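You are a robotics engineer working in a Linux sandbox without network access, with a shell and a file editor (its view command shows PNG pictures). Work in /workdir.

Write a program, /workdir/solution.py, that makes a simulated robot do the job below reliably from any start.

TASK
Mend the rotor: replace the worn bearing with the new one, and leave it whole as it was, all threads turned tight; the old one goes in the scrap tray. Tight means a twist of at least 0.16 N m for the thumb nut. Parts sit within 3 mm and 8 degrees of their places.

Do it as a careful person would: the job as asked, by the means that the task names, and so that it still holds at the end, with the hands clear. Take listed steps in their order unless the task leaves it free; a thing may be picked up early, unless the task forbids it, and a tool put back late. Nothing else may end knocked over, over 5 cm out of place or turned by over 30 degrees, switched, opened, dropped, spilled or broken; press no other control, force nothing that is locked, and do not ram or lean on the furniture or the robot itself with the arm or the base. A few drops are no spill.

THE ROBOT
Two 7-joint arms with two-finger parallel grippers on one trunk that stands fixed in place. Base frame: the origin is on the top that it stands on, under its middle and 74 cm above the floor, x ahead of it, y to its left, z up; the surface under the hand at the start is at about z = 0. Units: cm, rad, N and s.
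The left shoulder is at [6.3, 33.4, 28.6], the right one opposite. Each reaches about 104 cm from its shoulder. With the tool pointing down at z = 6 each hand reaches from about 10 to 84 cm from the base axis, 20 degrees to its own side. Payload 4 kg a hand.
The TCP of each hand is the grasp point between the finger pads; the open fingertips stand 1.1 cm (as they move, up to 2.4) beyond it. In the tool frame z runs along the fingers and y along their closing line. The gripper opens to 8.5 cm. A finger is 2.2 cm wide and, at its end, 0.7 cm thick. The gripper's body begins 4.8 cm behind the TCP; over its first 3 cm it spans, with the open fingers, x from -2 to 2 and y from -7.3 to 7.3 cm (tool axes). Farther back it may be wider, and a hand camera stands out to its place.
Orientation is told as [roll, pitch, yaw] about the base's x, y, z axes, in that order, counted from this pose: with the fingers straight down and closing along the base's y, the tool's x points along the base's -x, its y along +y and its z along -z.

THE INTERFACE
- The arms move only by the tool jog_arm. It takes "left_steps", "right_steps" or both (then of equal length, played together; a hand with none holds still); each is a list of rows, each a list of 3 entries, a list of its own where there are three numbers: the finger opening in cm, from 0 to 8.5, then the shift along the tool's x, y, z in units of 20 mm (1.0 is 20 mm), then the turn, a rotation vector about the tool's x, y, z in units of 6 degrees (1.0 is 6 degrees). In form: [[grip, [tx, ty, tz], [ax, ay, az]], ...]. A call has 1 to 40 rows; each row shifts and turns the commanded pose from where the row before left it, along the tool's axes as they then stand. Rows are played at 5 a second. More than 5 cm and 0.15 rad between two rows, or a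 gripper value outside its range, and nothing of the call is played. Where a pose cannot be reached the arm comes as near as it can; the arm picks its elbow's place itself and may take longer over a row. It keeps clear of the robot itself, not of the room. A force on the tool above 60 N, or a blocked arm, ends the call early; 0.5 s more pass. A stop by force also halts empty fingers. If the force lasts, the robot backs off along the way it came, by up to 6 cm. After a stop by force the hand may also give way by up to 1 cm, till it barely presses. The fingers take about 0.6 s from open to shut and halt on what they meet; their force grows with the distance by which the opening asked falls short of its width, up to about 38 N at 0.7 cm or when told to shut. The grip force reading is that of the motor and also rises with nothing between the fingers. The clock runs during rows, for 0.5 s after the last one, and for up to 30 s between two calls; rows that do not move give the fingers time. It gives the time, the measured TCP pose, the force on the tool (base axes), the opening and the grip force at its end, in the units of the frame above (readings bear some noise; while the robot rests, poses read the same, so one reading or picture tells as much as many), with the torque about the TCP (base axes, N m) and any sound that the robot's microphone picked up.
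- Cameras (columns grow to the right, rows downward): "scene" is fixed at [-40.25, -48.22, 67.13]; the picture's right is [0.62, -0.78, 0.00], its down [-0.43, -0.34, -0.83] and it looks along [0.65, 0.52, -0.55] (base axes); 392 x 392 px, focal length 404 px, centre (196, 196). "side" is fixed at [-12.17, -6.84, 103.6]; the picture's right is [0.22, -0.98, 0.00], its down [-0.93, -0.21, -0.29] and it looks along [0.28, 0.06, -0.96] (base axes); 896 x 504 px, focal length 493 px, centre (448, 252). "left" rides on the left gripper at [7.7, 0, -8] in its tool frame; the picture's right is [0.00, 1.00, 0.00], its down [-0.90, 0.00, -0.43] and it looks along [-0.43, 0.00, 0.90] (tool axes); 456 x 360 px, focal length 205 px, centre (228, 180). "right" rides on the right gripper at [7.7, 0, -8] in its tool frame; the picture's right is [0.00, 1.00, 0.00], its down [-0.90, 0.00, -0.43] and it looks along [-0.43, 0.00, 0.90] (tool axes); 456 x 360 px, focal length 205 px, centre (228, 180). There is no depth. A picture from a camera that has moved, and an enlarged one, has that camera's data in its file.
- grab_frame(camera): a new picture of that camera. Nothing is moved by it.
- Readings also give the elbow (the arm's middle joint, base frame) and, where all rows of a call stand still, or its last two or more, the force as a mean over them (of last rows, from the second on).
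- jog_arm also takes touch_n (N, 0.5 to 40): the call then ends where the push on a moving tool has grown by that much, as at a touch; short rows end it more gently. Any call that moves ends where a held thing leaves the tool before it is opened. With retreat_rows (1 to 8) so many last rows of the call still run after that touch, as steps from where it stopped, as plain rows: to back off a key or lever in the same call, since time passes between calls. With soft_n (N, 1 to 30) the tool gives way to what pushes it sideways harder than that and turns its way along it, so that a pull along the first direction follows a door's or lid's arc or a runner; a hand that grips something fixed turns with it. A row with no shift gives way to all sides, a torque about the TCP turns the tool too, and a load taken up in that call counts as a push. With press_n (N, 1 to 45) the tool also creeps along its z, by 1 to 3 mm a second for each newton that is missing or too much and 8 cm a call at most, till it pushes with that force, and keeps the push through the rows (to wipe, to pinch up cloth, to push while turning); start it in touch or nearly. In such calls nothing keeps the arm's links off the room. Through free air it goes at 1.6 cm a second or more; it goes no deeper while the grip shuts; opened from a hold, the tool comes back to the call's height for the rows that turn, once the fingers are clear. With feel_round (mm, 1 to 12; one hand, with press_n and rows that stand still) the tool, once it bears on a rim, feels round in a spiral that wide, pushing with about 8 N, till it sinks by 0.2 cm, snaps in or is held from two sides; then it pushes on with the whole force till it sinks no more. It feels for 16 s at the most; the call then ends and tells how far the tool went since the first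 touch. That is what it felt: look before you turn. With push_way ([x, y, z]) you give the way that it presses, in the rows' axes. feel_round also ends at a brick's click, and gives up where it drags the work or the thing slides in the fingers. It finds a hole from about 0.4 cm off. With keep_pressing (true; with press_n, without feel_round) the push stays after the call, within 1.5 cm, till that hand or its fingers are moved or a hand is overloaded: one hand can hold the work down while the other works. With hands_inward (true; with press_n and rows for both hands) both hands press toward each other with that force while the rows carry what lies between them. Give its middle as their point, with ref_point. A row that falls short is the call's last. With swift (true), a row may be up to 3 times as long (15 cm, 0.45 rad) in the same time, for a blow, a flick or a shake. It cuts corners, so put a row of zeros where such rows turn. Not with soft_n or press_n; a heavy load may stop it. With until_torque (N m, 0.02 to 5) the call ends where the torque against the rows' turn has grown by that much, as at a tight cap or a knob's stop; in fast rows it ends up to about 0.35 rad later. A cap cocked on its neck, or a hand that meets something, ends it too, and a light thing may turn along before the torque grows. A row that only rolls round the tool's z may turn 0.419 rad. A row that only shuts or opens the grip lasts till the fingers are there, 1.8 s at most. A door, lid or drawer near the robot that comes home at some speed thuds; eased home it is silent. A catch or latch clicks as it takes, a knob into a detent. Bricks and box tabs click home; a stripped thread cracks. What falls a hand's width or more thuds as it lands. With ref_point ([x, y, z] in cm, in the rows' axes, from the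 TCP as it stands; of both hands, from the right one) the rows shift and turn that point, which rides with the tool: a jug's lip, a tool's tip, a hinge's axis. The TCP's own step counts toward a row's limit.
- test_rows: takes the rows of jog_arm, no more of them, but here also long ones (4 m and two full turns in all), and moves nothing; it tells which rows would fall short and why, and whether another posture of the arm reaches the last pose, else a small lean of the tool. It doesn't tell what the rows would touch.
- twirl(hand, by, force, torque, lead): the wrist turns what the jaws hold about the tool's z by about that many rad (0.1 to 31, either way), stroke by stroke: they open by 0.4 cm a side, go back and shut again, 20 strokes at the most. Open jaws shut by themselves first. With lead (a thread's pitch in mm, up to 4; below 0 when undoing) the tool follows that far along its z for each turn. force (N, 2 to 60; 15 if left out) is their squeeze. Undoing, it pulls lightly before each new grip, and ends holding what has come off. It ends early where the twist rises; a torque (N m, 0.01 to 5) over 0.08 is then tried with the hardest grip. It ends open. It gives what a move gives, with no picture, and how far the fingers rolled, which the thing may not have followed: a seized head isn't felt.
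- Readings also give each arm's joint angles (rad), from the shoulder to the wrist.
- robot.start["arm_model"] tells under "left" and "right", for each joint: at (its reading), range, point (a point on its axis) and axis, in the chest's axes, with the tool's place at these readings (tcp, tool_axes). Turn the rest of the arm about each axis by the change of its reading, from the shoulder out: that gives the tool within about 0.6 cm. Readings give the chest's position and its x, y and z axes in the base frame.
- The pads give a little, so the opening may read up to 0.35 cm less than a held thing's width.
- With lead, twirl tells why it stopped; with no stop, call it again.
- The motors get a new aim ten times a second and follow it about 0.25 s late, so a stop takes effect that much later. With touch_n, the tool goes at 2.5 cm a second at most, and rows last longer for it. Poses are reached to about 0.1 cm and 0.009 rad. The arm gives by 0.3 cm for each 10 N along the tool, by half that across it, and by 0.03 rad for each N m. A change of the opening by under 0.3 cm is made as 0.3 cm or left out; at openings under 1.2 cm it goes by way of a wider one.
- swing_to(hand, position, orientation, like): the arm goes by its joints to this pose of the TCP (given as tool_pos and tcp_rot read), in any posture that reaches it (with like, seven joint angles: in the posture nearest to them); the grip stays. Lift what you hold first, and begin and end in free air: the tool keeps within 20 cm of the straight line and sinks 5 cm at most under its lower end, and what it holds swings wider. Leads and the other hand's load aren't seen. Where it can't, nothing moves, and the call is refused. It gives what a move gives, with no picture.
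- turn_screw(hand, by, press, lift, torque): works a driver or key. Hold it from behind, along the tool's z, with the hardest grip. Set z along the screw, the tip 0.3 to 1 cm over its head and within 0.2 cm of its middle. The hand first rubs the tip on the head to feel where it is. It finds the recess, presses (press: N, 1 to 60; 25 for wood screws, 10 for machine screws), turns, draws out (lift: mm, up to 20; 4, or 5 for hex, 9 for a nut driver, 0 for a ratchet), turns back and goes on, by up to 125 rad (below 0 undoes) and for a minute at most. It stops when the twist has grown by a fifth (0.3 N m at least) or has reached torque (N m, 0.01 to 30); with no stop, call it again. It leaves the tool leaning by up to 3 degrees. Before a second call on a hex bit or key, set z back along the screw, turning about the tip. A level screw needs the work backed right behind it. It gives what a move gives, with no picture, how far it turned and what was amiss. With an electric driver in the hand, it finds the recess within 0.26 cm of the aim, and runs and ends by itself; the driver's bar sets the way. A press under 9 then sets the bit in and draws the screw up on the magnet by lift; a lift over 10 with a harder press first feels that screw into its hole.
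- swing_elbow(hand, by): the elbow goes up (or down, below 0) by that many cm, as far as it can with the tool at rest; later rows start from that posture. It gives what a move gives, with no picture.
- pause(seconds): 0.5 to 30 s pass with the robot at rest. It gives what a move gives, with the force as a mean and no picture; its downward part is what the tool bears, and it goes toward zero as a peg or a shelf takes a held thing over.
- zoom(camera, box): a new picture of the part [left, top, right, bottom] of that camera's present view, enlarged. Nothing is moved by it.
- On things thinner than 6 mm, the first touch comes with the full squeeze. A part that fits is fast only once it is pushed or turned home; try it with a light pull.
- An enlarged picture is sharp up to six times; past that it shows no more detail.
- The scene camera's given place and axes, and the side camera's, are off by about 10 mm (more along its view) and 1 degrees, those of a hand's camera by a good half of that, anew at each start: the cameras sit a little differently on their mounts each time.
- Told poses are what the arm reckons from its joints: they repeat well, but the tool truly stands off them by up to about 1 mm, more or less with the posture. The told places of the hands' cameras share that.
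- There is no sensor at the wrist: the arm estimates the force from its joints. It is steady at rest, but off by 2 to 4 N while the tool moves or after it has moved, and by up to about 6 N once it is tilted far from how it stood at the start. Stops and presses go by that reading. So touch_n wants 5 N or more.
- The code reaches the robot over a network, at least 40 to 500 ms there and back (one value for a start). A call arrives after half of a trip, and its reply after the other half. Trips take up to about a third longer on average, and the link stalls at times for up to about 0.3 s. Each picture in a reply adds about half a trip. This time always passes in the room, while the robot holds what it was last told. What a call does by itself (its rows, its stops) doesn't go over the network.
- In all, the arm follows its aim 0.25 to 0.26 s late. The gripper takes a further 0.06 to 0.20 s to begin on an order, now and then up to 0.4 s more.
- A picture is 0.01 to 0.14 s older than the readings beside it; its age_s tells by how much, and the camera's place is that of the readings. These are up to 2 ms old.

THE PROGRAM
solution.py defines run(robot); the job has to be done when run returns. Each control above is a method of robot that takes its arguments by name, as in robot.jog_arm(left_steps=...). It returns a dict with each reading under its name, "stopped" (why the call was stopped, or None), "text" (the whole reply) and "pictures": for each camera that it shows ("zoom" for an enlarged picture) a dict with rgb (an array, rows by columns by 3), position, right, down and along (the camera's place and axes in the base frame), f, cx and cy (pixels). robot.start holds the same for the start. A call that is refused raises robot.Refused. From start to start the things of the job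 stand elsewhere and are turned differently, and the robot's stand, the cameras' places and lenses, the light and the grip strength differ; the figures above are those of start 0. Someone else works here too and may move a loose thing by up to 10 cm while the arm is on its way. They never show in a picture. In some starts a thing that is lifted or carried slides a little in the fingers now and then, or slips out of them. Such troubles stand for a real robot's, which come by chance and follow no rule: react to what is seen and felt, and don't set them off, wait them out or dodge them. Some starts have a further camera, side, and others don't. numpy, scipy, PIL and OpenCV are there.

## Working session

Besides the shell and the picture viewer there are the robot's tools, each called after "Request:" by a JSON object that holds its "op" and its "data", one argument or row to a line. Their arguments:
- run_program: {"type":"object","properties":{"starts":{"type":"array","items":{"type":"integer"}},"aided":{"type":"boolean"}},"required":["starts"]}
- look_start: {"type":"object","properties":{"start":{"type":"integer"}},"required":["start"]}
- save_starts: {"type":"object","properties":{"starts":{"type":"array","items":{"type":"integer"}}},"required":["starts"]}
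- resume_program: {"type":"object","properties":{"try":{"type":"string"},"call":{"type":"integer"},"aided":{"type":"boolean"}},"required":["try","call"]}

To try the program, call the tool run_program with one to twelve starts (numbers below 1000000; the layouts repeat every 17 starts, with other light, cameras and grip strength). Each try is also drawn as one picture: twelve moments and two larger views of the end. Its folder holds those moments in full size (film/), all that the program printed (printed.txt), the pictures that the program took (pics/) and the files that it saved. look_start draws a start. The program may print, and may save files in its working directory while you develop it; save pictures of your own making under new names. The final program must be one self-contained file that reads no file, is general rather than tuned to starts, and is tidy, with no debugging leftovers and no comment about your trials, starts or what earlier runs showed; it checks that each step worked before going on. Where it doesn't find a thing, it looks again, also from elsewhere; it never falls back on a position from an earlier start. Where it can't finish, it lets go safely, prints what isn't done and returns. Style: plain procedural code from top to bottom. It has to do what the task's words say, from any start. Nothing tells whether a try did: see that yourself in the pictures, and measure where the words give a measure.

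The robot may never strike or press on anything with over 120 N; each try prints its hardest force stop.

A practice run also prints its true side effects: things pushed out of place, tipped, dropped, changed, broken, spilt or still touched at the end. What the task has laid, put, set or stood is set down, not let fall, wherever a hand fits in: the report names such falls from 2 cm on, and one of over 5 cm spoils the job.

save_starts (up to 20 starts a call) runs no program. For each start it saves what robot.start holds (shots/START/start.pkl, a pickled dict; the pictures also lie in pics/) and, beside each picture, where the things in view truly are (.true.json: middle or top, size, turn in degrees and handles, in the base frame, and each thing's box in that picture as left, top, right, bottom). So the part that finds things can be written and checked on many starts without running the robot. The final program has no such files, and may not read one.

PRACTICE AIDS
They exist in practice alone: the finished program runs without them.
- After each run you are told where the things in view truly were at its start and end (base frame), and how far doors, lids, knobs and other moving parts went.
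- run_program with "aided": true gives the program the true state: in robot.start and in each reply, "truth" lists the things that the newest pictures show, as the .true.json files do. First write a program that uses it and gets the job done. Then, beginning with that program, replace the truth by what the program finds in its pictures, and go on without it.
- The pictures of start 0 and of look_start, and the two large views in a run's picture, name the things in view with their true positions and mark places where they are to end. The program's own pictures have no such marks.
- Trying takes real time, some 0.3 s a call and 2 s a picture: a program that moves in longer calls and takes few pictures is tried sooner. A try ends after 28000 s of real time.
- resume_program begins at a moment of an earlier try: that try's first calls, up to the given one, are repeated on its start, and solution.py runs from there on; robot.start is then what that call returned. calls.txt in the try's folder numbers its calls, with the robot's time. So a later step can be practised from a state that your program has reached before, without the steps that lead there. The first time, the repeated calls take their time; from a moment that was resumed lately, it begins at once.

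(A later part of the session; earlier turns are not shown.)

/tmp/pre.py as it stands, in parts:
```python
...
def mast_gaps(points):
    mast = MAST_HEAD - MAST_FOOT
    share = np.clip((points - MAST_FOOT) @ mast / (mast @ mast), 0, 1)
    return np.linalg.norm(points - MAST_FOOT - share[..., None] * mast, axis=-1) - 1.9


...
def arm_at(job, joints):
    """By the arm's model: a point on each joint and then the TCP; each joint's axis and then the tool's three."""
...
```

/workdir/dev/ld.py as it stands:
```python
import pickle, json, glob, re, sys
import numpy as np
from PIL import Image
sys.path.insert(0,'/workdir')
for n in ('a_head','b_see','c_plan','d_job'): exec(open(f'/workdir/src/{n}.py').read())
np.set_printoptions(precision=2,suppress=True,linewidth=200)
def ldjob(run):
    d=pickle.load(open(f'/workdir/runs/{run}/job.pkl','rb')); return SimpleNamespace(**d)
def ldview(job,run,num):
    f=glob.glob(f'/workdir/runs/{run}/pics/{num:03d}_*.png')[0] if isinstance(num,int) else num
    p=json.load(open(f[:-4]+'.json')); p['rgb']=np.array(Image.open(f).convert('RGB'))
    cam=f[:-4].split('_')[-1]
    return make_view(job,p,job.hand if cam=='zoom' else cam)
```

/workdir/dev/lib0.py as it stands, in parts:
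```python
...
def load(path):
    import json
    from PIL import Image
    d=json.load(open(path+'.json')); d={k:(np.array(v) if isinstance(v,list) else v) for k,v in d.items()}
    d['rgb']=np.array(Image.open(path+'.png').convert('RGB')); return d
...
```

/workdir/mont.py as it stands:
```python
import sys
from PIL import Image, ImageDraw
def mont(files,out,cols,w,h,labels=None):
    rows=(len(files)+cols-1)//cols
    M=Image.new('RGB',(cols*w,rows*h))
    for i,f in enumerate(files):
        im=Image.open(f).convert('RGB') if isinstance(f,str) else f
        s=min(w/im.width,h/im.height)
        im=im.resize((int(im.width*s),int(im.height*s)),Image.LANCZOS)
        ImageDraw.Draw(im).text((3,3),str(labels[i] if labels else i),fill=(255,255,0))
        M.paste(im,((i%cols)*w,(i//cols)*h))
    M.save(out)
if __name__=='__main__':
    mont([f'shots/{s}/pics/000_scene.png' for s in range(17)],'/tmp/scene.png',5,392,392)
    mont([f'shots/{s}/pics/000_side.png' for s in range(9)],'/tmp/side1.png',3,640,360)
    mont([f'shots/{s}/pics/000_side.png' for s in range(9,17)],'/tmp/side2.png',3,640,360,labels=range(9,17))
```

View /tmp/a.png

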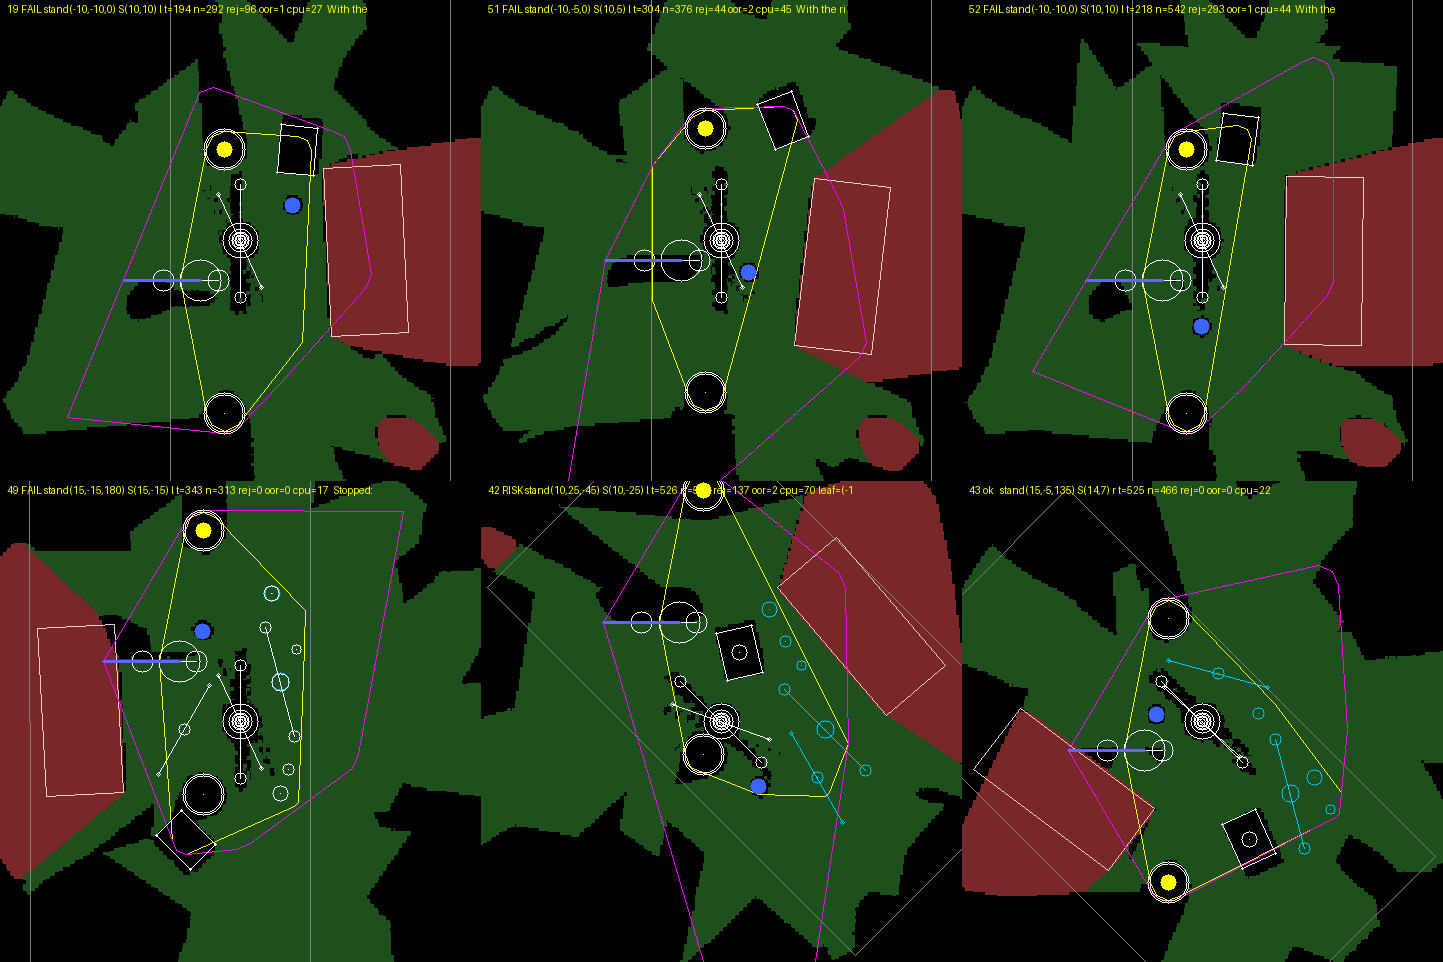

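```bash
sleep 575; wc -l /tmp/sim_pre.txt
```

```text
75 /tmp/sim_pre.txt
```

```bash
sleep 575; wc -l /tmp/sim_pre.txt
```

```text
108 /tmp/sim_pre.txt
```

```bash
sleep 400; wc -l /tmp/sim_pre.txt; sort -n /tmp/sim_pre.txt | grep -v " ok "| cut -c1-260
```

```text
120 /tmp/sim_pre.txt
  42 RISK stand(10,25,-45) S(10,-25) l t=526 n=587 rej=137 oor=2 cpu=70 leaf=(-1.7, 285, 'slide ring') 
  47 RISK stand(10,25,-45) S(10,-25) l t=563 n=582 rej=91 oor=0 cpu=88 room=(0.3, 36, '') 
  49 FAIL stand(15,-15,180) S(15,-15) l t=343 n=313 rej=0 oor=0 cpu=17  Stopped: the hand can't get at the worn bearing. | 
  51 FAIL stand(-10,-5,0) S(10,5) l t=304 n=376 rej=44 oor=2 cpu=45  With the right hand there is no room to lay down the slide ring. | With the left hand the nut isn't where it seemed to be. | Stopped: neither hand can do the job. | 
  52 FAIL stand(-10,-10,0) S(10,10) l t=218 n=542 rej=293 oor=1 cpu=44  With the right hand there is no room to lay down the wash arm. | With the left hand the nut can't be seen from enough sides. | Stopped: neither hand can do the job. | 
  58 RISK stand(10,25,-45) S(10,-25) l t=537 n=517 rej=57 oor=0 cpu=58 room=(0.5, 196, '') 
  72 FAIL stand(-10,10,0) S(10,-10) r t=229 n=499 rej=287 oor=1 cpu=29  With the left hand there is no room to lay down the rinse arm. | With the right hand the nut can't be seen from enough sides. | Stopped: neither hand can do the job. | 
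  82 RISK stand(10,25,-45) S(10,-25) l t=608 n=517 rej=12 oor=0 cpu=42 leaf=(-1.1, 113, '') 
  90 RISK stand(10,25,-45) S(10,-25) l t=558 n=534 rej=71 oor=0 cpu=68 room=(0.3, 147, '') 
  94 RISK stand(10,25,-45) S(10,-25) l t=554 n=609 rej=105 oor=1 cpu=66 room=(-1.8, 392, '') 
  98 RISK stand(10,25,-45) S(10,-25) l t=544 n=545 rej=87 oor=0 cpu=59 room=(0.3, 463, 'rinse arm') 
 103 RISK stand(15,5,135) S(7,14) r t=491 n=428 rej=0 oor=0 cpu=20 room=(0.2, 275, '') 
 106 RISK stand(10,25,-45) S(10,-25) l t=550 n=480 rej=21 oor=0 cpu=47 room=(0.5, 271, 'worn bearing') 
 111 FAIL stand(-10,5,0) S(10,-5) r t=75 n=271 rej=179 oor=2 cpu=30 wall=(-4.4, 6, '') With the left hand the hand can't get at the wash arm. | With the right hand the nut isn't where it seemed to be. | Stopped: neither hand can do the job. | 
 120 FAIL stand(-10,-5,0) S(10,5) l t=279 n=604 rej=321 oor=1 cpu=46  With the right hand there is no room to lay down the slide ring. | With the left hand the nut can't be seen from enough sides. | Stopped: neither hand can do the job. | 
 127 RISK stand(10,25,-45) S(10,-25) l t=594 n=563 rej=77 oor=0 cpu=79 room=(0.3, 271, 'spacer') 
 128 RISK stand(-10,-10,0) S(10,10) r t=435 n=418 rej=0 oor=0 cpu=21 room=(0.5, 268, '') 
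 130 RISK stand(10,25,-45) S(10,-25) l t=538 n=633 rej=153 oor=1 cpu=84 leaf=(0.6, 510, '') 
 132 RISK stand(-10,-10,0) S(10,10) r t=433 n=407 rej=18 oor=0 cpu=25 room=(0.4, 260, '') 
 142 RISK stand(10,20,-45) S(7,-21) l t=500 n=477 rej=43 oor=0 cpu=51 room=(0.3, 209, 'rinse arm') 
```

```bash
cd /workdir; export OMP_NUM_THREADS=1; cp -r /tmp/sim /tmp/sim_pre; python3 dev/simshow.py 72 111 120 82 94 128; u(){ awk '{k=$0; sub(/^ *[0-9.]* #[0-9]* */,"",k); gsub(/[0-9]/,"",k); if(k!=p)print; p=k}' $1; }; u /tmp/sim/111/log.txt | head -32 | cut -c1-200; for x in "82 11[0-4]" "94 39[0-3]" "42 28[2-6]" "128 26[5-9]" "103 27[2-6]"; do set -- $x; echo == $1; u /tmp/sim/$1/log.txt | grep "#$2 " | cut -c1-230; done
```

```text
   0.0 #0    hand_cost(left) -> 50.70 
   0.0 #0    hand_cost(right) -> 59.73 
   0.0 #0    change_hands(left)
   0.0 #0      stand_aside()
   5.2 #2    survey()
   7.0 #5         REFUSED swing_to range
  16.3 #16        test: (row 3: body)
  17.4 #35        REFUSED swing_to range
  23.2 #43        test: (row 1: body)
  24.3 #62        REFUSED swing_to range
  28.3 #67     update_map() -> None 
  28.3 #68          test: (row 0: body)
  29.4 #96          REFUSED swing_to range
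  31.0 #100         test: (row 0: body)
  31.0 #114    approach(<hold thumb nut t0 a0 s0>, [ 9.8 -5.  16.9], [35.74 20.74 50.74  5.74 65.74], [rotor], 0) -> None q=[-0.74 -0.96 -1.18  1.72 -0.89  1.8  -0.21]
  31.0 #115         test: (row 0: body)
  31.7 #128         REFUSED swing_to range
  32.4 #131         test: (row 0: body)
  32.4 #142    approach(<hold thumb nut t-30 a0 s0>, [ 9.8 -5.  16.9], [35.74 20.74 50.74  5.74 65.74], [rotor], 0) -> None q=[-0.74 -0.96 -1.18  1.72 -0.89  1.8  -0.21]
  32.4 #143         test: (row 0: body)
  33.1 #150         REFUSED swing_to range
  33.8 #153         test: (row 0: body)
  33.8 #158    approach(<hold thumb nut t-40 a0 s0>, [ 9.8 -5.  16.9], [35.74 20.74 50.74  5.74 65.74], [rotor], 0) -> None q=[-0.74 -0.96 -1.18  1.72 -0.89  1.8  -0.21]
  33.8 #159         test: (row 0: body)
  34.9 #163         REFUSED swing_to range
  37.4 #166    approach(<hold thumb nut t0 a0 s0>, [ 9.8 -5.  16.9], [ -84.26  -99.26  -69.26 -114.26  -54.26], [rotor], 0) -> -69.26 q=[-0.82 -0.9  -1.52  1.89 -0.91  1.41  0.74]
  38.3 #168         test: (row 0: body)
  39.4 #172         REFUSED swing_to range
  40.1 #175         test: (row 0: body)
  40.1 #177    approach(<hold thumb nut t0 a0 s0>, [11.22 -8.74 14.3 ], -69.26, [rotor], 0) -> None q=[-0.81 -0.76 -1.44  1.66 -0.75  1.6   0.71]
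  41.2 #179         REFUSED swing_to range
  45.9 #184    approach(<hold thumb nut t0 a0 s0>, [ 9.8 -5.  16.9], [-204.26 -219.26 -189.26 -234.26 -174.26], [rotor], 0) -> -174.26 q=[-0.93 -0.56 -1.98  1.89 -0.59  1.08  2.23]
== 82
 101.5 #111             elbow [18.4, 6.9, 59.2] -> [23.8, 11.7, 60.2] dp [0. 0. 0.] dt 2.0 [ 1.15  0.75  0.52  1.18 -0.36  1.3   1.18] [0.89 0.72 0.   1.17 0.   1.25 0.94] []
 102.8 #112        approach(<hold slide ring t0 a0 s0>, [ 41.94 -11.98   0.8 ], <(24,)>, [thumb nut,rinse arm,slide ring], 2.00) -> 255.00 q=[ 0.89  0.9   0.    1.34 -0.    0.9   0.94]
 106.2 #114        lower(2.40) -> -0.00 p=[ 41.94 -11.98   2.4 ] F=[0. 0. 0.] M=[0.  0.  0.3] w=8.5 g=30.0 
== 94
 357.1 #393             elbow [-5.6, 7.7, 60.2] -> [9.8, 12.9, 65.3] dp [0. 0. 0.] dt 2.0 [ 2.03  0.71  1.15  1.41  2.45 -1.14 -2.97] [ 1.41  0.51 -0.01  1.38  0.13  0.98 -0.43] []
== 42
 212.1 #282           elbow [17.4, 20.7, 67.2] -> [10.9, 19.1, 68.0] dp [0. 0. 0.] dt 2.0 [ 0.86  0.42 -0.55  1.95  0.09  0.75  1.01] [ 1.27  0.36  0.    1.96 -0.23  0.76  1.33] []
 215.3 #284      approach(<hold slide ring t-40 a0 s0>, [22.47  3.11  0.8 ], <(24,)>, [slide ring], 3.30) -> 195.00 q=[ 0.5   0.81 -0.14  1.89 -0.5   0.99  2.66]
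 219.3 #286      lower(2.55) -> -0.00 p=[23.24  3.32  2.55] F=[0. 0. 0.] M=[0.  0.  0.3] w=4.0 g=30.0 
== 128
 275.4 #265      approach(<hold worn bearing t-30 a0 s0>, [14.08 42.41  1.6 ], <(24,)>, [], 3.30) -> 135.00 q=[ 1.31  1.14  0.1   0.86 -0.68  0.99  1.41]
 279.4 #267      lower(3.00) -> 0.00 p=[14.51 41.98  3.  ] F=[0. 0. 0.] M=[0.  0.  0.3] w=4.2 g=30.0 
 280.1 #268      let_go() -> None Mz=0.0 worn bearing: 
 282.0 #269      locate(scrap tray, [[14.08 42.41  1.2 ]])
== 103
```

View /tmp/a.png

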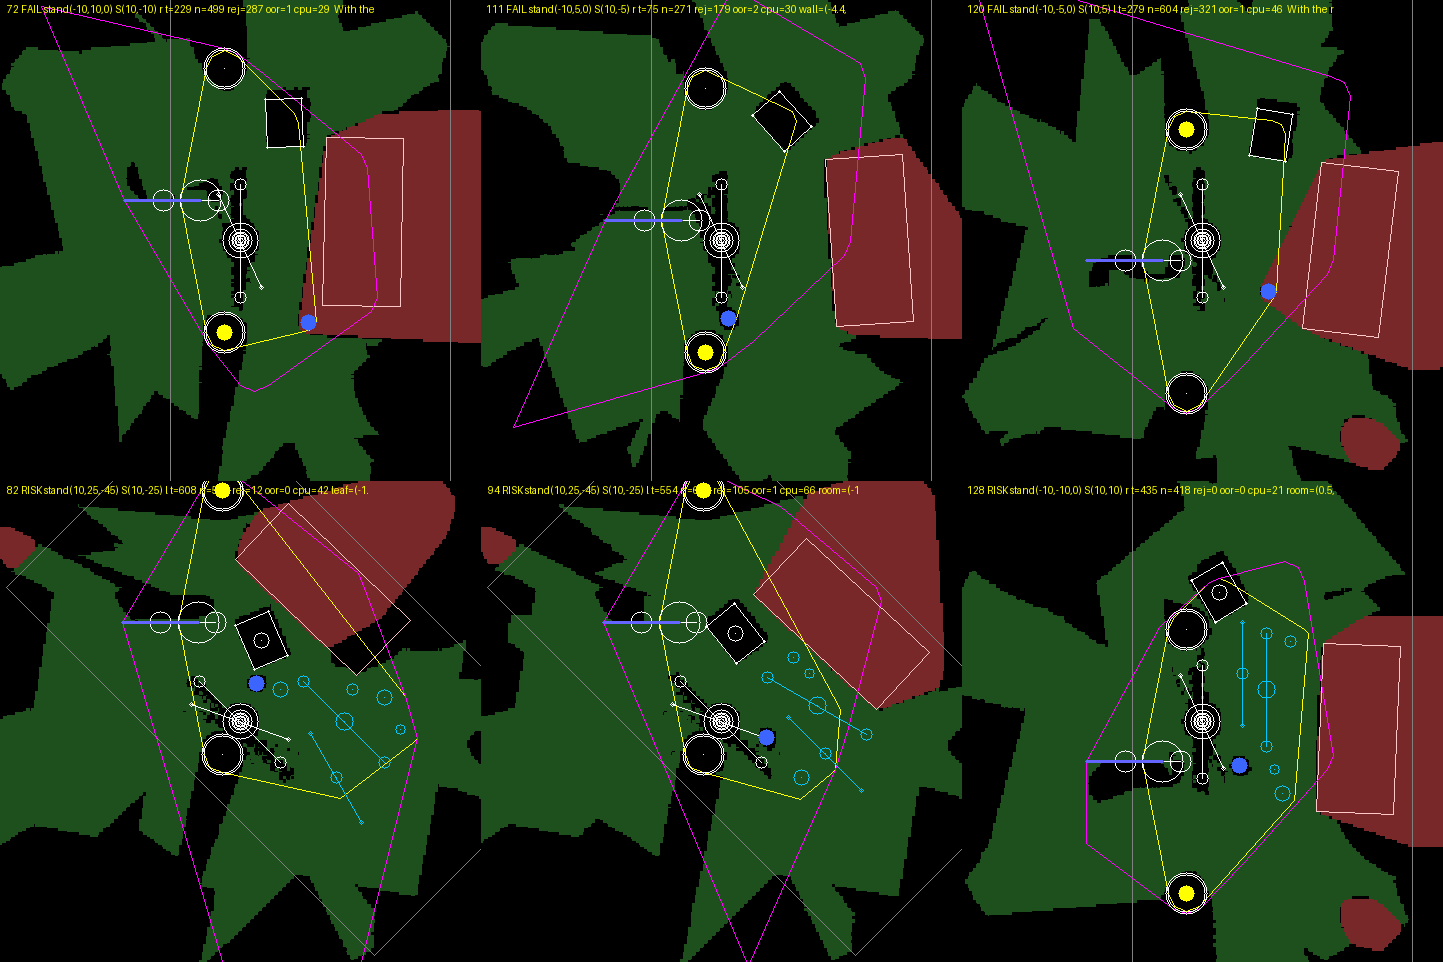

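```bash
cd /workdir; for f in runs/01[79]*/log.txt runs/02[45]*/log.txt; do x=$(sed -n '/survey()/q;p' $f | grep "!!\|REFUSED" | grep -v "head pan" | cut -c20-170); [ -n "$x" ] && echo "$f $x  rej=$(sed -n '/plan()/q;p' $f | grep -c test:)"; done; echo; for f in /tmp/sim_pre/*/log.txt; do x=$(sed -n '/survey()/q;p' $f | grep "!!\|REFUSED" | cut -c20-170); n=$(sed -n '/plan()/q;p' $f | grep -c test:); [ -n "$x" -o $n -gt 8 ] && echo "$f $x rej=$n"; done; python3 - <<'E'
import pickle,numpy as np,glob
np.set_printoptions(precision=2,suppress=True,linewidth=200)
for n in range(34):
    st=pickle.load(open(f'/workdir/shots/{n}/start.pkl','rb'))
    print(n,*[f"{np.array(st[h+'_joint angles'])[:4]} e{np.array(st[h+'_elbow']).round()} p{np.array(st[h+'_tool_pos']).round()}" for h in('left','right')])
E
```

```text
runs/019_start80/log.txt  !! jog_arm ['left hand out of reach, approached as far as the arm can: row 12 (row 12: the arm would meet the other arm; short by 1.3 cm and 0.035 rad  rej=32
runs/019_start88/log.txt  !! jog_arm ['right hand out of reach, approached as far as the arm can: row 14 (row 14: the arm would meet the other arm; short by 3.9 cm and 0.087 ra  rej=0
runs/024_start105/log.txt  !! jog_arm ['right hand out of reach, approached as far as the arm can: row 14 (row 14: the arm would meet the other arm; short by 3.0 cm and 0.07 rad  rej=1
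runs/024_start95/log.txt  !! jog_arm ['left hand out of reach, approached as far as the arm can: row 15 (row 15: the arm would meet the other arm; short by 2.3 cm and 0.052 rad  rej=56
runs/024_start97/log.txt  !! jog_arm ["left hand out of reach, approached as far as the arm can: row 28 (row 28: the arm would meet the robot's body; short by 1.6 cm and 0.035   rej=0

/tmp/sim_pre/105/log.txt  rej=32
/tmp/sim_pre/111/log.txt  rej=123
/tmp/sim_pre/33/log.txt  rej=13
/tmp/sim_pre/61/log.txt  rej=11
/tmp/sim_pre/67/log.txt  rej=11
0 [ 0.59  0.14 -0.05  1.34] e[11. 30. 70.] p[36. 11. 42.] [ 2.11 -0.55  1.28  1.73] e[ 18. -51.  65.] p[ 38. -26.  35.]
1 [ 0.51  0.2  -0.21  1.31] e[13. 29. 70.] p[37.  8. 41.] [0.55 0.48 1.19 1.41] e[ 23. -23.  66.] p[ 50. -41.  34.]
2 [ 0.48 -0.03 -0.    1.57] e[ 5. 34. 71.] p[33. 19. 41.] [ 0.61  0.16 -0.04  1.35] e[ 12. -30.  70.] p[ 36. -10.  41.]
3 [ 0.59  0.76 -0.14  0.66] e[31. 17. 59.] p[54. -3. 33.] [0.05 0.12 0.62 1.55] e[ 11. -33.  70.] p[ 38. -50.  37.]
4 [ 0.23  0.05 -0.33  1.45] e[ 8. 33. 71.] p[34. 16. 42.] [-0.53  0.52 -1.18  1.42] e[ 23. -44.  65.] p[ 48. -25.  33.]
5 [ 0.32  0.62 -0.4   0.96] e[29. 26. 63.] p[54.  7. 33.] [-0.86  0.38 -1.56  1.55] e[ 15. -45.  68.] p[ 39. -25.  38.]
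6 [-0.01  0.12  0.6   1.45] e[11. 34. 70.] p[38. 51. 40.] [ 0.79  0.36 -0.01  1.44] e[ 17. -23.  68.] p[38. -0. 30.]
7 [ 1.95 -0.52  1.36  1.48] e[15. 52. 65.] p[41. 36. 41.] [ 0.7   0.25 -0.02  1.27] e[ 14. -27.  69.] p[37. -5. 40.]
8 [ 0.4   0.39 -0.27  1.26] e[21. 27. 67.] p[45.  8. 34.] [ 1.98 -0.55  1.2   1.79] e[ 15. -52.  65.] p[ 36. -29.  34.]
9 [ 0.65  0.86 -0.19  0.57] e[32. 14. 56.] p[54. -8. 30.] [0.56 0.15 1.08 1.42] e[ 12. -30.  70.] p[ 40. -45.  42.]
10 [-0.84 -0.1  -0.33  1.6 ] e[ 3. 30. 70.] p[30. 45. 41.] [0.84 0.38 0.02 1.25] e[ 17. -22.  68.] p[38.  2. 35.]
11 [ 0.38  0.02 -0.15  1.51] e[ 7. 33. 71.] p[34. 17. 41.] [ 0.19  0.11 -0.45  1.49] e[ 10. -33.  70.] p[ 35. -13.  39.]
12 [-0.04  0.12  0.52  1.55] e[11. 34. 70.] p[38. 50. 37.] [0.84 0.38 0.01 1.26] e[ 17. -22.  68.] p[38.  2. 34.]
13 [-0.15  0.2  -0.63  1.46] e[14. 35. 70.] p[41. 20. 37.] [ 0.59  0.14 -0.04  1.35] e[ 11. -30.  70.] p[ 36. -11.  42.]
14 [ 0.56  0.22 -0.17  1.49] e[14. 29. 70.] p[37.  7. 34.] [ 2.02 -0.57  1.11  1.64] e[ 16. -53.  64.] p[ 36. -29.  39.]
15 [ 1.23 -0.27  0.89  1.61] e[ 3. 43. 69.] p[32. 33. 43.] [0.84 0.38 0.02 1.25] e[ 17. -22.  68.] p[38.  2. 35.]
16 [0.62 0.72 0.05 0.66] e[29. 17. 60.] p[54. -1. 35.] [0.02 0.15 0.67 1.36] e[ 13. -34.  70.] p[ 38. -51.  42.]
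17 [ 0.28  0.19 -0.46  1.42] e[13. 32. 70.] p[36. 10. 38.] [-0.73  0.31 -1.35  1.51] e[ 14. -42.  69.] p[ 40. -23.  38.]
18 [0.72 0.18 0.07 1.32] e[12. 28. 70.] p[37.  9. 41.] [ 2.04 -0.51  1.27  1.73] e[ 16. -50.  66.] p[ 37. -27.  35.]
19 [ 0.42 -0.01 -0.08  1.55] e[ 6. 34. 71.] p[33. 18. 41.] [ 0.41  0.2  -0.33  1.42] e[ 14. -30.  70.] p[36. -9. 38.]
20 [ 0.7   0.52 -0.01  0.98] e[22. 20. 65.] p[46. -1. 36.] [0.38 0.3  1.   1.59] e[ 18. -29.  69.] p[ 43. -47.  32.]
21 [ 0.06  0.3  -0.53  1.47] e[18. 33. 69.] p[44. 15. 33.] [-0.38  0.31 -1.02  1.48] e[ 17. -38.  69.] p[ 42. -19.  36.]
22 [0.73 0.19 0.07 1.36] e[12. 28. 70.] p[37.  8. 39.] [-0.81  0.3  -1.43  1.5 ] e[ 14. -43.  69.] p[ 39. -24.  39.]
23 [0.1  0.16 0.41 1.38] e[13. 33. 70.] p[43. 41. 40.] [0.79 0.61 0.04 0.83] e[ 23. -16.  63.] p[46.  5. 37.]
24 [ 0.84 -0.1   0.35  1.62] e[ 4. 36. 70.] p[31. 21. 41.] [0.76 0.3  0.01 1.37] e[ 15. -25.  69.] p[37. -3. 35.]
25 [ 0.37  0.64 -0.35  0.93] e[29. 25. 63.] p[54.  5. 33.] [ 2.13 -0.54  1.26  1.65] e[ 18. -50.  65.] p[ 38. -26.  37.]
26 [ 0.59  0.52 -0.2   0.99] e[24. 22. 65.] p[46. -0. 36.] [ 1.64 -0.41  1.03  1.65] e[  8. -49.  67.] p[ 33. -32.  41.]
27 [0.1  0.13 0.45 1.6 ] e[12. 33. 70.] p[41. 43. 35.] [ 0.8   0.65 -0.01  0.78] e[ 24. -15.  62.] p[45.  8. 35.]
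28 [ 0.52  0.11 -0.09  1.38] e[10. 31. 70.] p[35. 13. 42.] [-0.53  0.35 -1.22  1.54] e[ 18. -41.  68.] p[ 41. -20.  35.]
29 [-0.33  0.02  0.18  1.51] e[ 7. 34. 71.] p[34. 48. 41.] [0.88 0.38 0.07 1.16] e[ 16. -21.  68.] p[38.  2. 38.]
30 [-0.47  0.3  -1.05  1.61] e[16. 39. 69.] p[41. 21. 32.] [ 0.64  0.18 -0.04  1.31] e[ 12. -29.  70.] p[37. -9. 42.]
31 [ 0.48  0.43 -0.23  1.05] e[22. 25. 67.] p[46.  5. 39.] [ 2.08 -0.53  1.2   1.6 ] e[ 17. -51.  65.] p[ 37. -27.  40.]
32 [0.45 0.15 0.81 1.45] e[12. 31. 70.] p[42. 41. 40.] [ 0.81  0.36 -0.01  1.35] e[ 17. -23.  68.] p[38.  0. 33.]
33 [ 0.79  0.71 -0.02  0.47] e[26. 14. 61.] p[45. -7. 42.] [0.08 0.44 0.79 1.36] e[ 24. -32.  67.] p[ 49. -52.  32.]
```

Request:
{"op": "save_starts", "data": {
  "starts": [80,88,95,97,105,118,107,131,114,122]
}}

```text
shots/80: start.pkl, pics/000_scene.true.json, pics/000_right.true.json, pics/000_left.true.json, pics/000_side.true.json
shots/88: start.pkl, pics/000_scene.true.json, pics/000_right.true.json, pics/000_left.true.json, pics/000_side.true.json
shots/95: start.pkl, pics/000_scene.true.json, pics/000_right.true.json, pics/000_left.true.json, pics/000_side.true.json
shots/97: start.pkl, pics/000_scene.true.json, pics/000_right.true.json, pics/000_left.true.json, pics/000_side.true.json
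shots/105: start.pkl, pics/000_scene.true.json, pics/000_right.true.json, pics/000_left.true.json, pics/000_side.true.json
shots/118: start.pkl, pics/000_scene.true.json, pics/000_right.true.json, pics/000_left.true.json, pics/000_side.true.json
shots/107: start.pkl, pics/000_scene.true.json, pics/000_right.true.json, pics/000_left.true.json, pics/000_side.true.json
shots/131: start.pkl, pics/000_scene.true.json, pics/000_right.true.json, pics/000_left.true.json, pics/000_side.true.json
shots/114: start.pkl, pics/000_scene.true.json, pics/000_right.true.json, pics/000_left.true.json, pics/000_side.true.json
shots/122: start.pkl, pics/000_scene.true.json, pics/000_right.true.json, pics/000_left.true.json, pics/000_side.true.json
```

```bash
cd /workdir; export OMP_NUM_THREADS=1; cat > /tmp/pk.py <<'E'
exec(open('/workdir/dev/ld.py').read())
def seg(P,a,b):
    d=b-a; s=np.clip((P-a)@d/max(d@d,1e-9),0,1); return np.linalg.norm(P-a-s[...,None]*d,axis=-1)
np.set_printoptions(precision=1)
for r in ['019_start80','019_start88','024_start95','024_start105','024_start97','025_start118','025_start107']:
    st=pickle.load(open(f"/workdir/shots/{r.split('start')[1]}/start.pkl",'rb'))
    def fk(h,q): return arm_at(SimpleNamespace(robot=SimpleNamespace(start=st),hand=h),q)
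    job=ldjob(r); h=job.hand; o='left' if h=='right' else 'right'; q=job.parked[o].joints; P,L=fk(o,q); Wk,Lw=fk(h,st[h+'_joint angles'])
    print(r,'works',h,'S',job.spindle[:2],'\n parked q',np.round(q,2).tolist(),'elbow',P[3],'wrist',P[5],'tcp',P[7],'cam',P[7]+L[7]*8.3-9.3*L[9],'\n working elbow',Wk[3],'wrist',Wk[5],'tcp',Wk[7])
    parts={'upper':np.linspace(P[1],P[3],20),'fore':np.linspace(P[3],P[5],20),'wrist':np.linspace(P[5],P[7]-14*L[9],20),'hand':np.linspace(P[7]-14*L[9],P[7]-5*L[9],9),'fing':P[7]+np.array([[-4.5],[4.5]])*L[8],'cam':(P[7]+L[7]*8.3-9.3*L[9])[None]}
    print('  ',{k:[round(float(seg(v,Wk[a],Wk[b]).min()),1) for a,b in((1,3),(3,5),(5,7))]+[round(float(mast_gaps(v).min()),1)] for k,v in parts.items()})
E
python3 /tmp/pk.py; sed -n 1,8p runs/024_start95/calls.txt; grep -n "test:" runs/025_start118/log.txt | head -3 | cut -c1-150; sed -n 1,8p runs/025_start118/log.txt | cut -c1-200
```

```text
019_start80 works right S [ 3.3 17.9] 
 parked q [0.34, -0.3, 0.06, 1.4, -0.56, 1.52, -2.63] elbow [-5.4 37.6 68.8] wrist [21.4 29.6 83.1] tcp [29.7  9.9 60.7] cam [22.9 20.3 62. ] 
 working elbow [ 18.2 -18.3  66.1] wrist [37.1  6.3 60.9] tcp [37.2  6.3 29.9]
   {'upper': [59.0, 48.5, 41.2, 33.3], 'fore': [51.0, 35.8, 35.8, 36.8], 'wrist': [38.2, 19.5, 19.5, 42.5], 'hand': [33.0, 11.6, 11.6, 41.1], 'fing': [27.3, 7.2, 7.2, 36.8], 'cam': [39.1, 20.0, 20.0, 38.7]}
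019_start88 works left S [ 10.5 -24.9] 
 parked q [1.01, -0.23, 0.44, 1.18, -0.1, 1.3, -2.86] elbow [  1.5 -41.4  69.6] wrist [ 23.7 -28.1  87.4] tcp [ 40.7 -10.9  68. ] cam [ 32.2 -20.   67.4] 
 working elbow [24.5 15.1 61.9] wrist [45.4 -7.5 68.3] tcp [45.3 -7.5 37.3]
   {'upper': [57.7, 53.3, 47.4, 33.1], 'fore': [50.1, 35.5, 35.5, 42.3], 'wrist': [37.9, 18.7, 18.7, 48.8], 'hand': [33.1, 10.1, 10.1, 50.1], 'fing': [27.0, 6.1, 6.6, 49.3], 'cam': [36.4, 18.2, 18.2, 47.8]}
024_start95 works right S [9.8 4.9] 
 parked q [0.42, -0.3, 0.09, 1.3, -0.48, 1.41, -2.53] elbow [-5.  38.5 68.8] wrist [20.  29.6 85.6] tcp [33.   9.7 65.8] cam [26.5 20.3 65.4] 
 working elbow [ 17.4 -18.7  66.5] wrist [37.1  5.8 68. ] tcp [37.1  5.8 37.1]
   {'upper': [59.6, 50.9, 42.4, 33.2], 'fore': [52.0, 34.2, 34.2, 37.8], 'wrist': [39.5, 17.7, 17.7, 44.4], 'hand': [34.4, 9.5, 9.5, 44.4], 'fing': [28.6, 6.6, 6.3, 40.8], 'cam': [40.1, 18.2, 18.0, 42.4]}
024_start105 works left S [ 10.4 -24.9] 
 parked q [0.62, -0.22, 0.29, 1.23, -0.26, 1.31, -2.64] elbow [ -1.2 -38.8  69.6] wrist [ 24.2 -30.3  86.2] tcp [ 41.8 -14.4  66.3] cam [ 33.2 -23.4  65.9] 
 working elbow [17.9 18.8 66.4] wrist [37.2 -6.  65.2] tcp [37.2 -6.  34.2]
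   {'upper': [59.1, 48.3, 41.6, 33.2], 'fore': [53.2, 34.6, 34.6, 39.3], 'wrist': [44.3, 18.8, 18.8, 50.2], 'hand': [41.6, 11.8, 11.8, 51.6], 'fing': [36.5, 5.5, 5.5, 50.5], 'cam': [44.9, 17.8, 17.8, 49.8]}
024_start97 works right S [ 3.4 17.8] 
 parked q [0.01, -0.2, -0.94, 0.64, -0.89, 1.38, -2.28] elbow [-2.7 33.9 69.7] wrist [ 2.5 18.3 96.5] tcp [ -4.2 -10.8  88.3] cam [ 2.6 -1.2 84. ] 
 working elbow [ 16.7 -22.2  67.8] wrist [37.6  0.2 60.9] tcp [37.6  0.2 29.9]
   {'upper': [59.1, 50.5, 46.0, 33.2], 'fore': [51.6, 49.2, 50.9, 28.5], 'wrist': [38.9, 38.9, 49.8, 17.8], 'hand': [33.6, 33.6, 49.8, 16.0], 'fing': [30.3, 30.3, 50.1, 12.8], 'cam': [30.0, 30.0, 42.0, 19.0]}
025_start118 works left S [10.2 -5. ] 
 parked q [0.47, -0.25, 0.27, 1.34, -0.47, 1.43, -2.47] elbow [ -2.9 -38.1  69.4] wrist [ 24.5 -32.8  83.8] tcp [ 37.5 -14.4  62.5] cam [ 30.2 -24.5  62.9] 
 working elbow [19.4 18.3 65.7] wrist [36.9 -7.2 71.4] tcp [36.9 -7.2 40.4]
   {'upper': [59.0, 49.5, 42.1, 33.2], 'fore': [54.3, 31.1, 31.1, 38.0], 'wrist': [43.3, 16.5, 16.5, 49.5], 'hand': [39.1, 11.7, 10.4, 49.3], 'fing': [33.5, 10.5, 5.6, 45.4], 'cam': [44.3, 20.5, 18.6, 47.1]}
025_start107 works left S [ 9.8 -4.9] 
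 parked q [1.72, -0.03, 0.27, 0.61, 0.03, 1.26, 2.68] elbow [  6.7 -34.1  70.6] wrist [  8.4 -17.1  97. ] tcp [12.6 12.5 89. ] cam [ 7.5  2.2 84.2] 
 working elbow [12.3 31.6 70.2] wrist [36. 11. 70.] tcp [35.9 11.  39. ]
   {'upper': [65.9, 53.7, 53.1, 32.8], 'fore': [55.8, 47.4, 47.4, 32.8], 'wrist': [39.5, 34.1, 36.0, 29.0], 'hand': [31.3, 27.2, 31.6, 29.0], 'fing': [26.7, 21.1, 25.9, 29.7], 'cam': [32.9, 29.0, 33.1, 23.9]}
1 1.5 s jog_arm
2 5.1 s jog_arm
3 6.2 s jog_arm
4 6.3 s test_rows
5 6.4 s test_rows
6 6.5 s test_rows
7 6.5 s test_rows
8 6.6 s test_rows
9:   7.4 #4         test: (row 1: the arm would meet the other arm; short by 4.0 cm and 0.017 rad; another posture of the arm reaches th
10:   7.4 #5         test: (row 1: the arm would meet the other arm; short by 4.0 cm and 0.052 rad; another posture of the arm reaches th
11:   7.4 #6         test: (row 1: the arm would meet the other arm; short by 4.0 cm and 0.0 rad; another posture of the arm reaches the 
   0.0 #0    hand_cost(left) -> 49.79 
   0.0 #0    hand_cost(right) -> 61.63 
   0.0 #0    change_hands(left)
   0.0 #0      stand_aside()
   1.9 #1           !! jog_arm ['head pan, tilt: [-0.536, 1.182]']
   5.9 #2           !! jog_arm ['right hand out of reach, approached as far as the arm can: row 14 (row 14: the arm would meet the other arm; short by 0.6 cm and 0.017 rad)', 'head pan, tilt: [-0.536,
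   5.9 #2    survey()
   7.4 #3         !! jog_arm ['head pan, tilt: [-0.536, 1.182]']
```

```bash
cd /workdir; ls; wc -l src/*.py; cat build.sh; ls dev; ls runs | tail -15
```

```text
build.sh
dev
main.py
mont.py
pics
runs
shots
solution.py
src
start0
summ.py
  132 src/a_head.py
  245 src/b_see.py
  431 src/c_plan.py
  698 src/d_job.py
 1506 total
#!/bin/bash
cd /workdir; cat src/a_head.py src/b_see.py src/c_plan.py src/d_job.py > main.py
if [ "$1" = final ]; then cp main.py solution.py; else cat main.py dev/tail.py "$@" > solution.py; fi
python3 -m pyflakes main.py 2>/dev/null; python3 -c "import ast;ast.parse(open('solution.py').read())"; wc -l main.py
__pycache__
cal_ld.py
ds008.py
ed.py
ik.py
lay.py
layouts.txt
ld.py
lg.sh
lib0.py
mk.sh
mkds.py
mkres.py
mock.py
ov.py
p_risk.py
probe008.py
real_layouts.pkl
show.py
showmap.py
sim.py
sim.sh
simshow.py
spots.py
src_013
src_014
src_015
src_016
src_016a
src_017
src_019
src_024
src_025
src_026pre
stop_plan.py
t1.py
t2.py
t3.py
tail.py
x_drop.py
x_exp.py
x_job.py
mock_start2
mock_start20
mock_start3
mock_start4
mock_start5
mock_start6
mock_start64
mock_start7
mock_start8
mock_start81
mock_start9
mock_start95
mock_start96
mock_start97
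mock_start99
```

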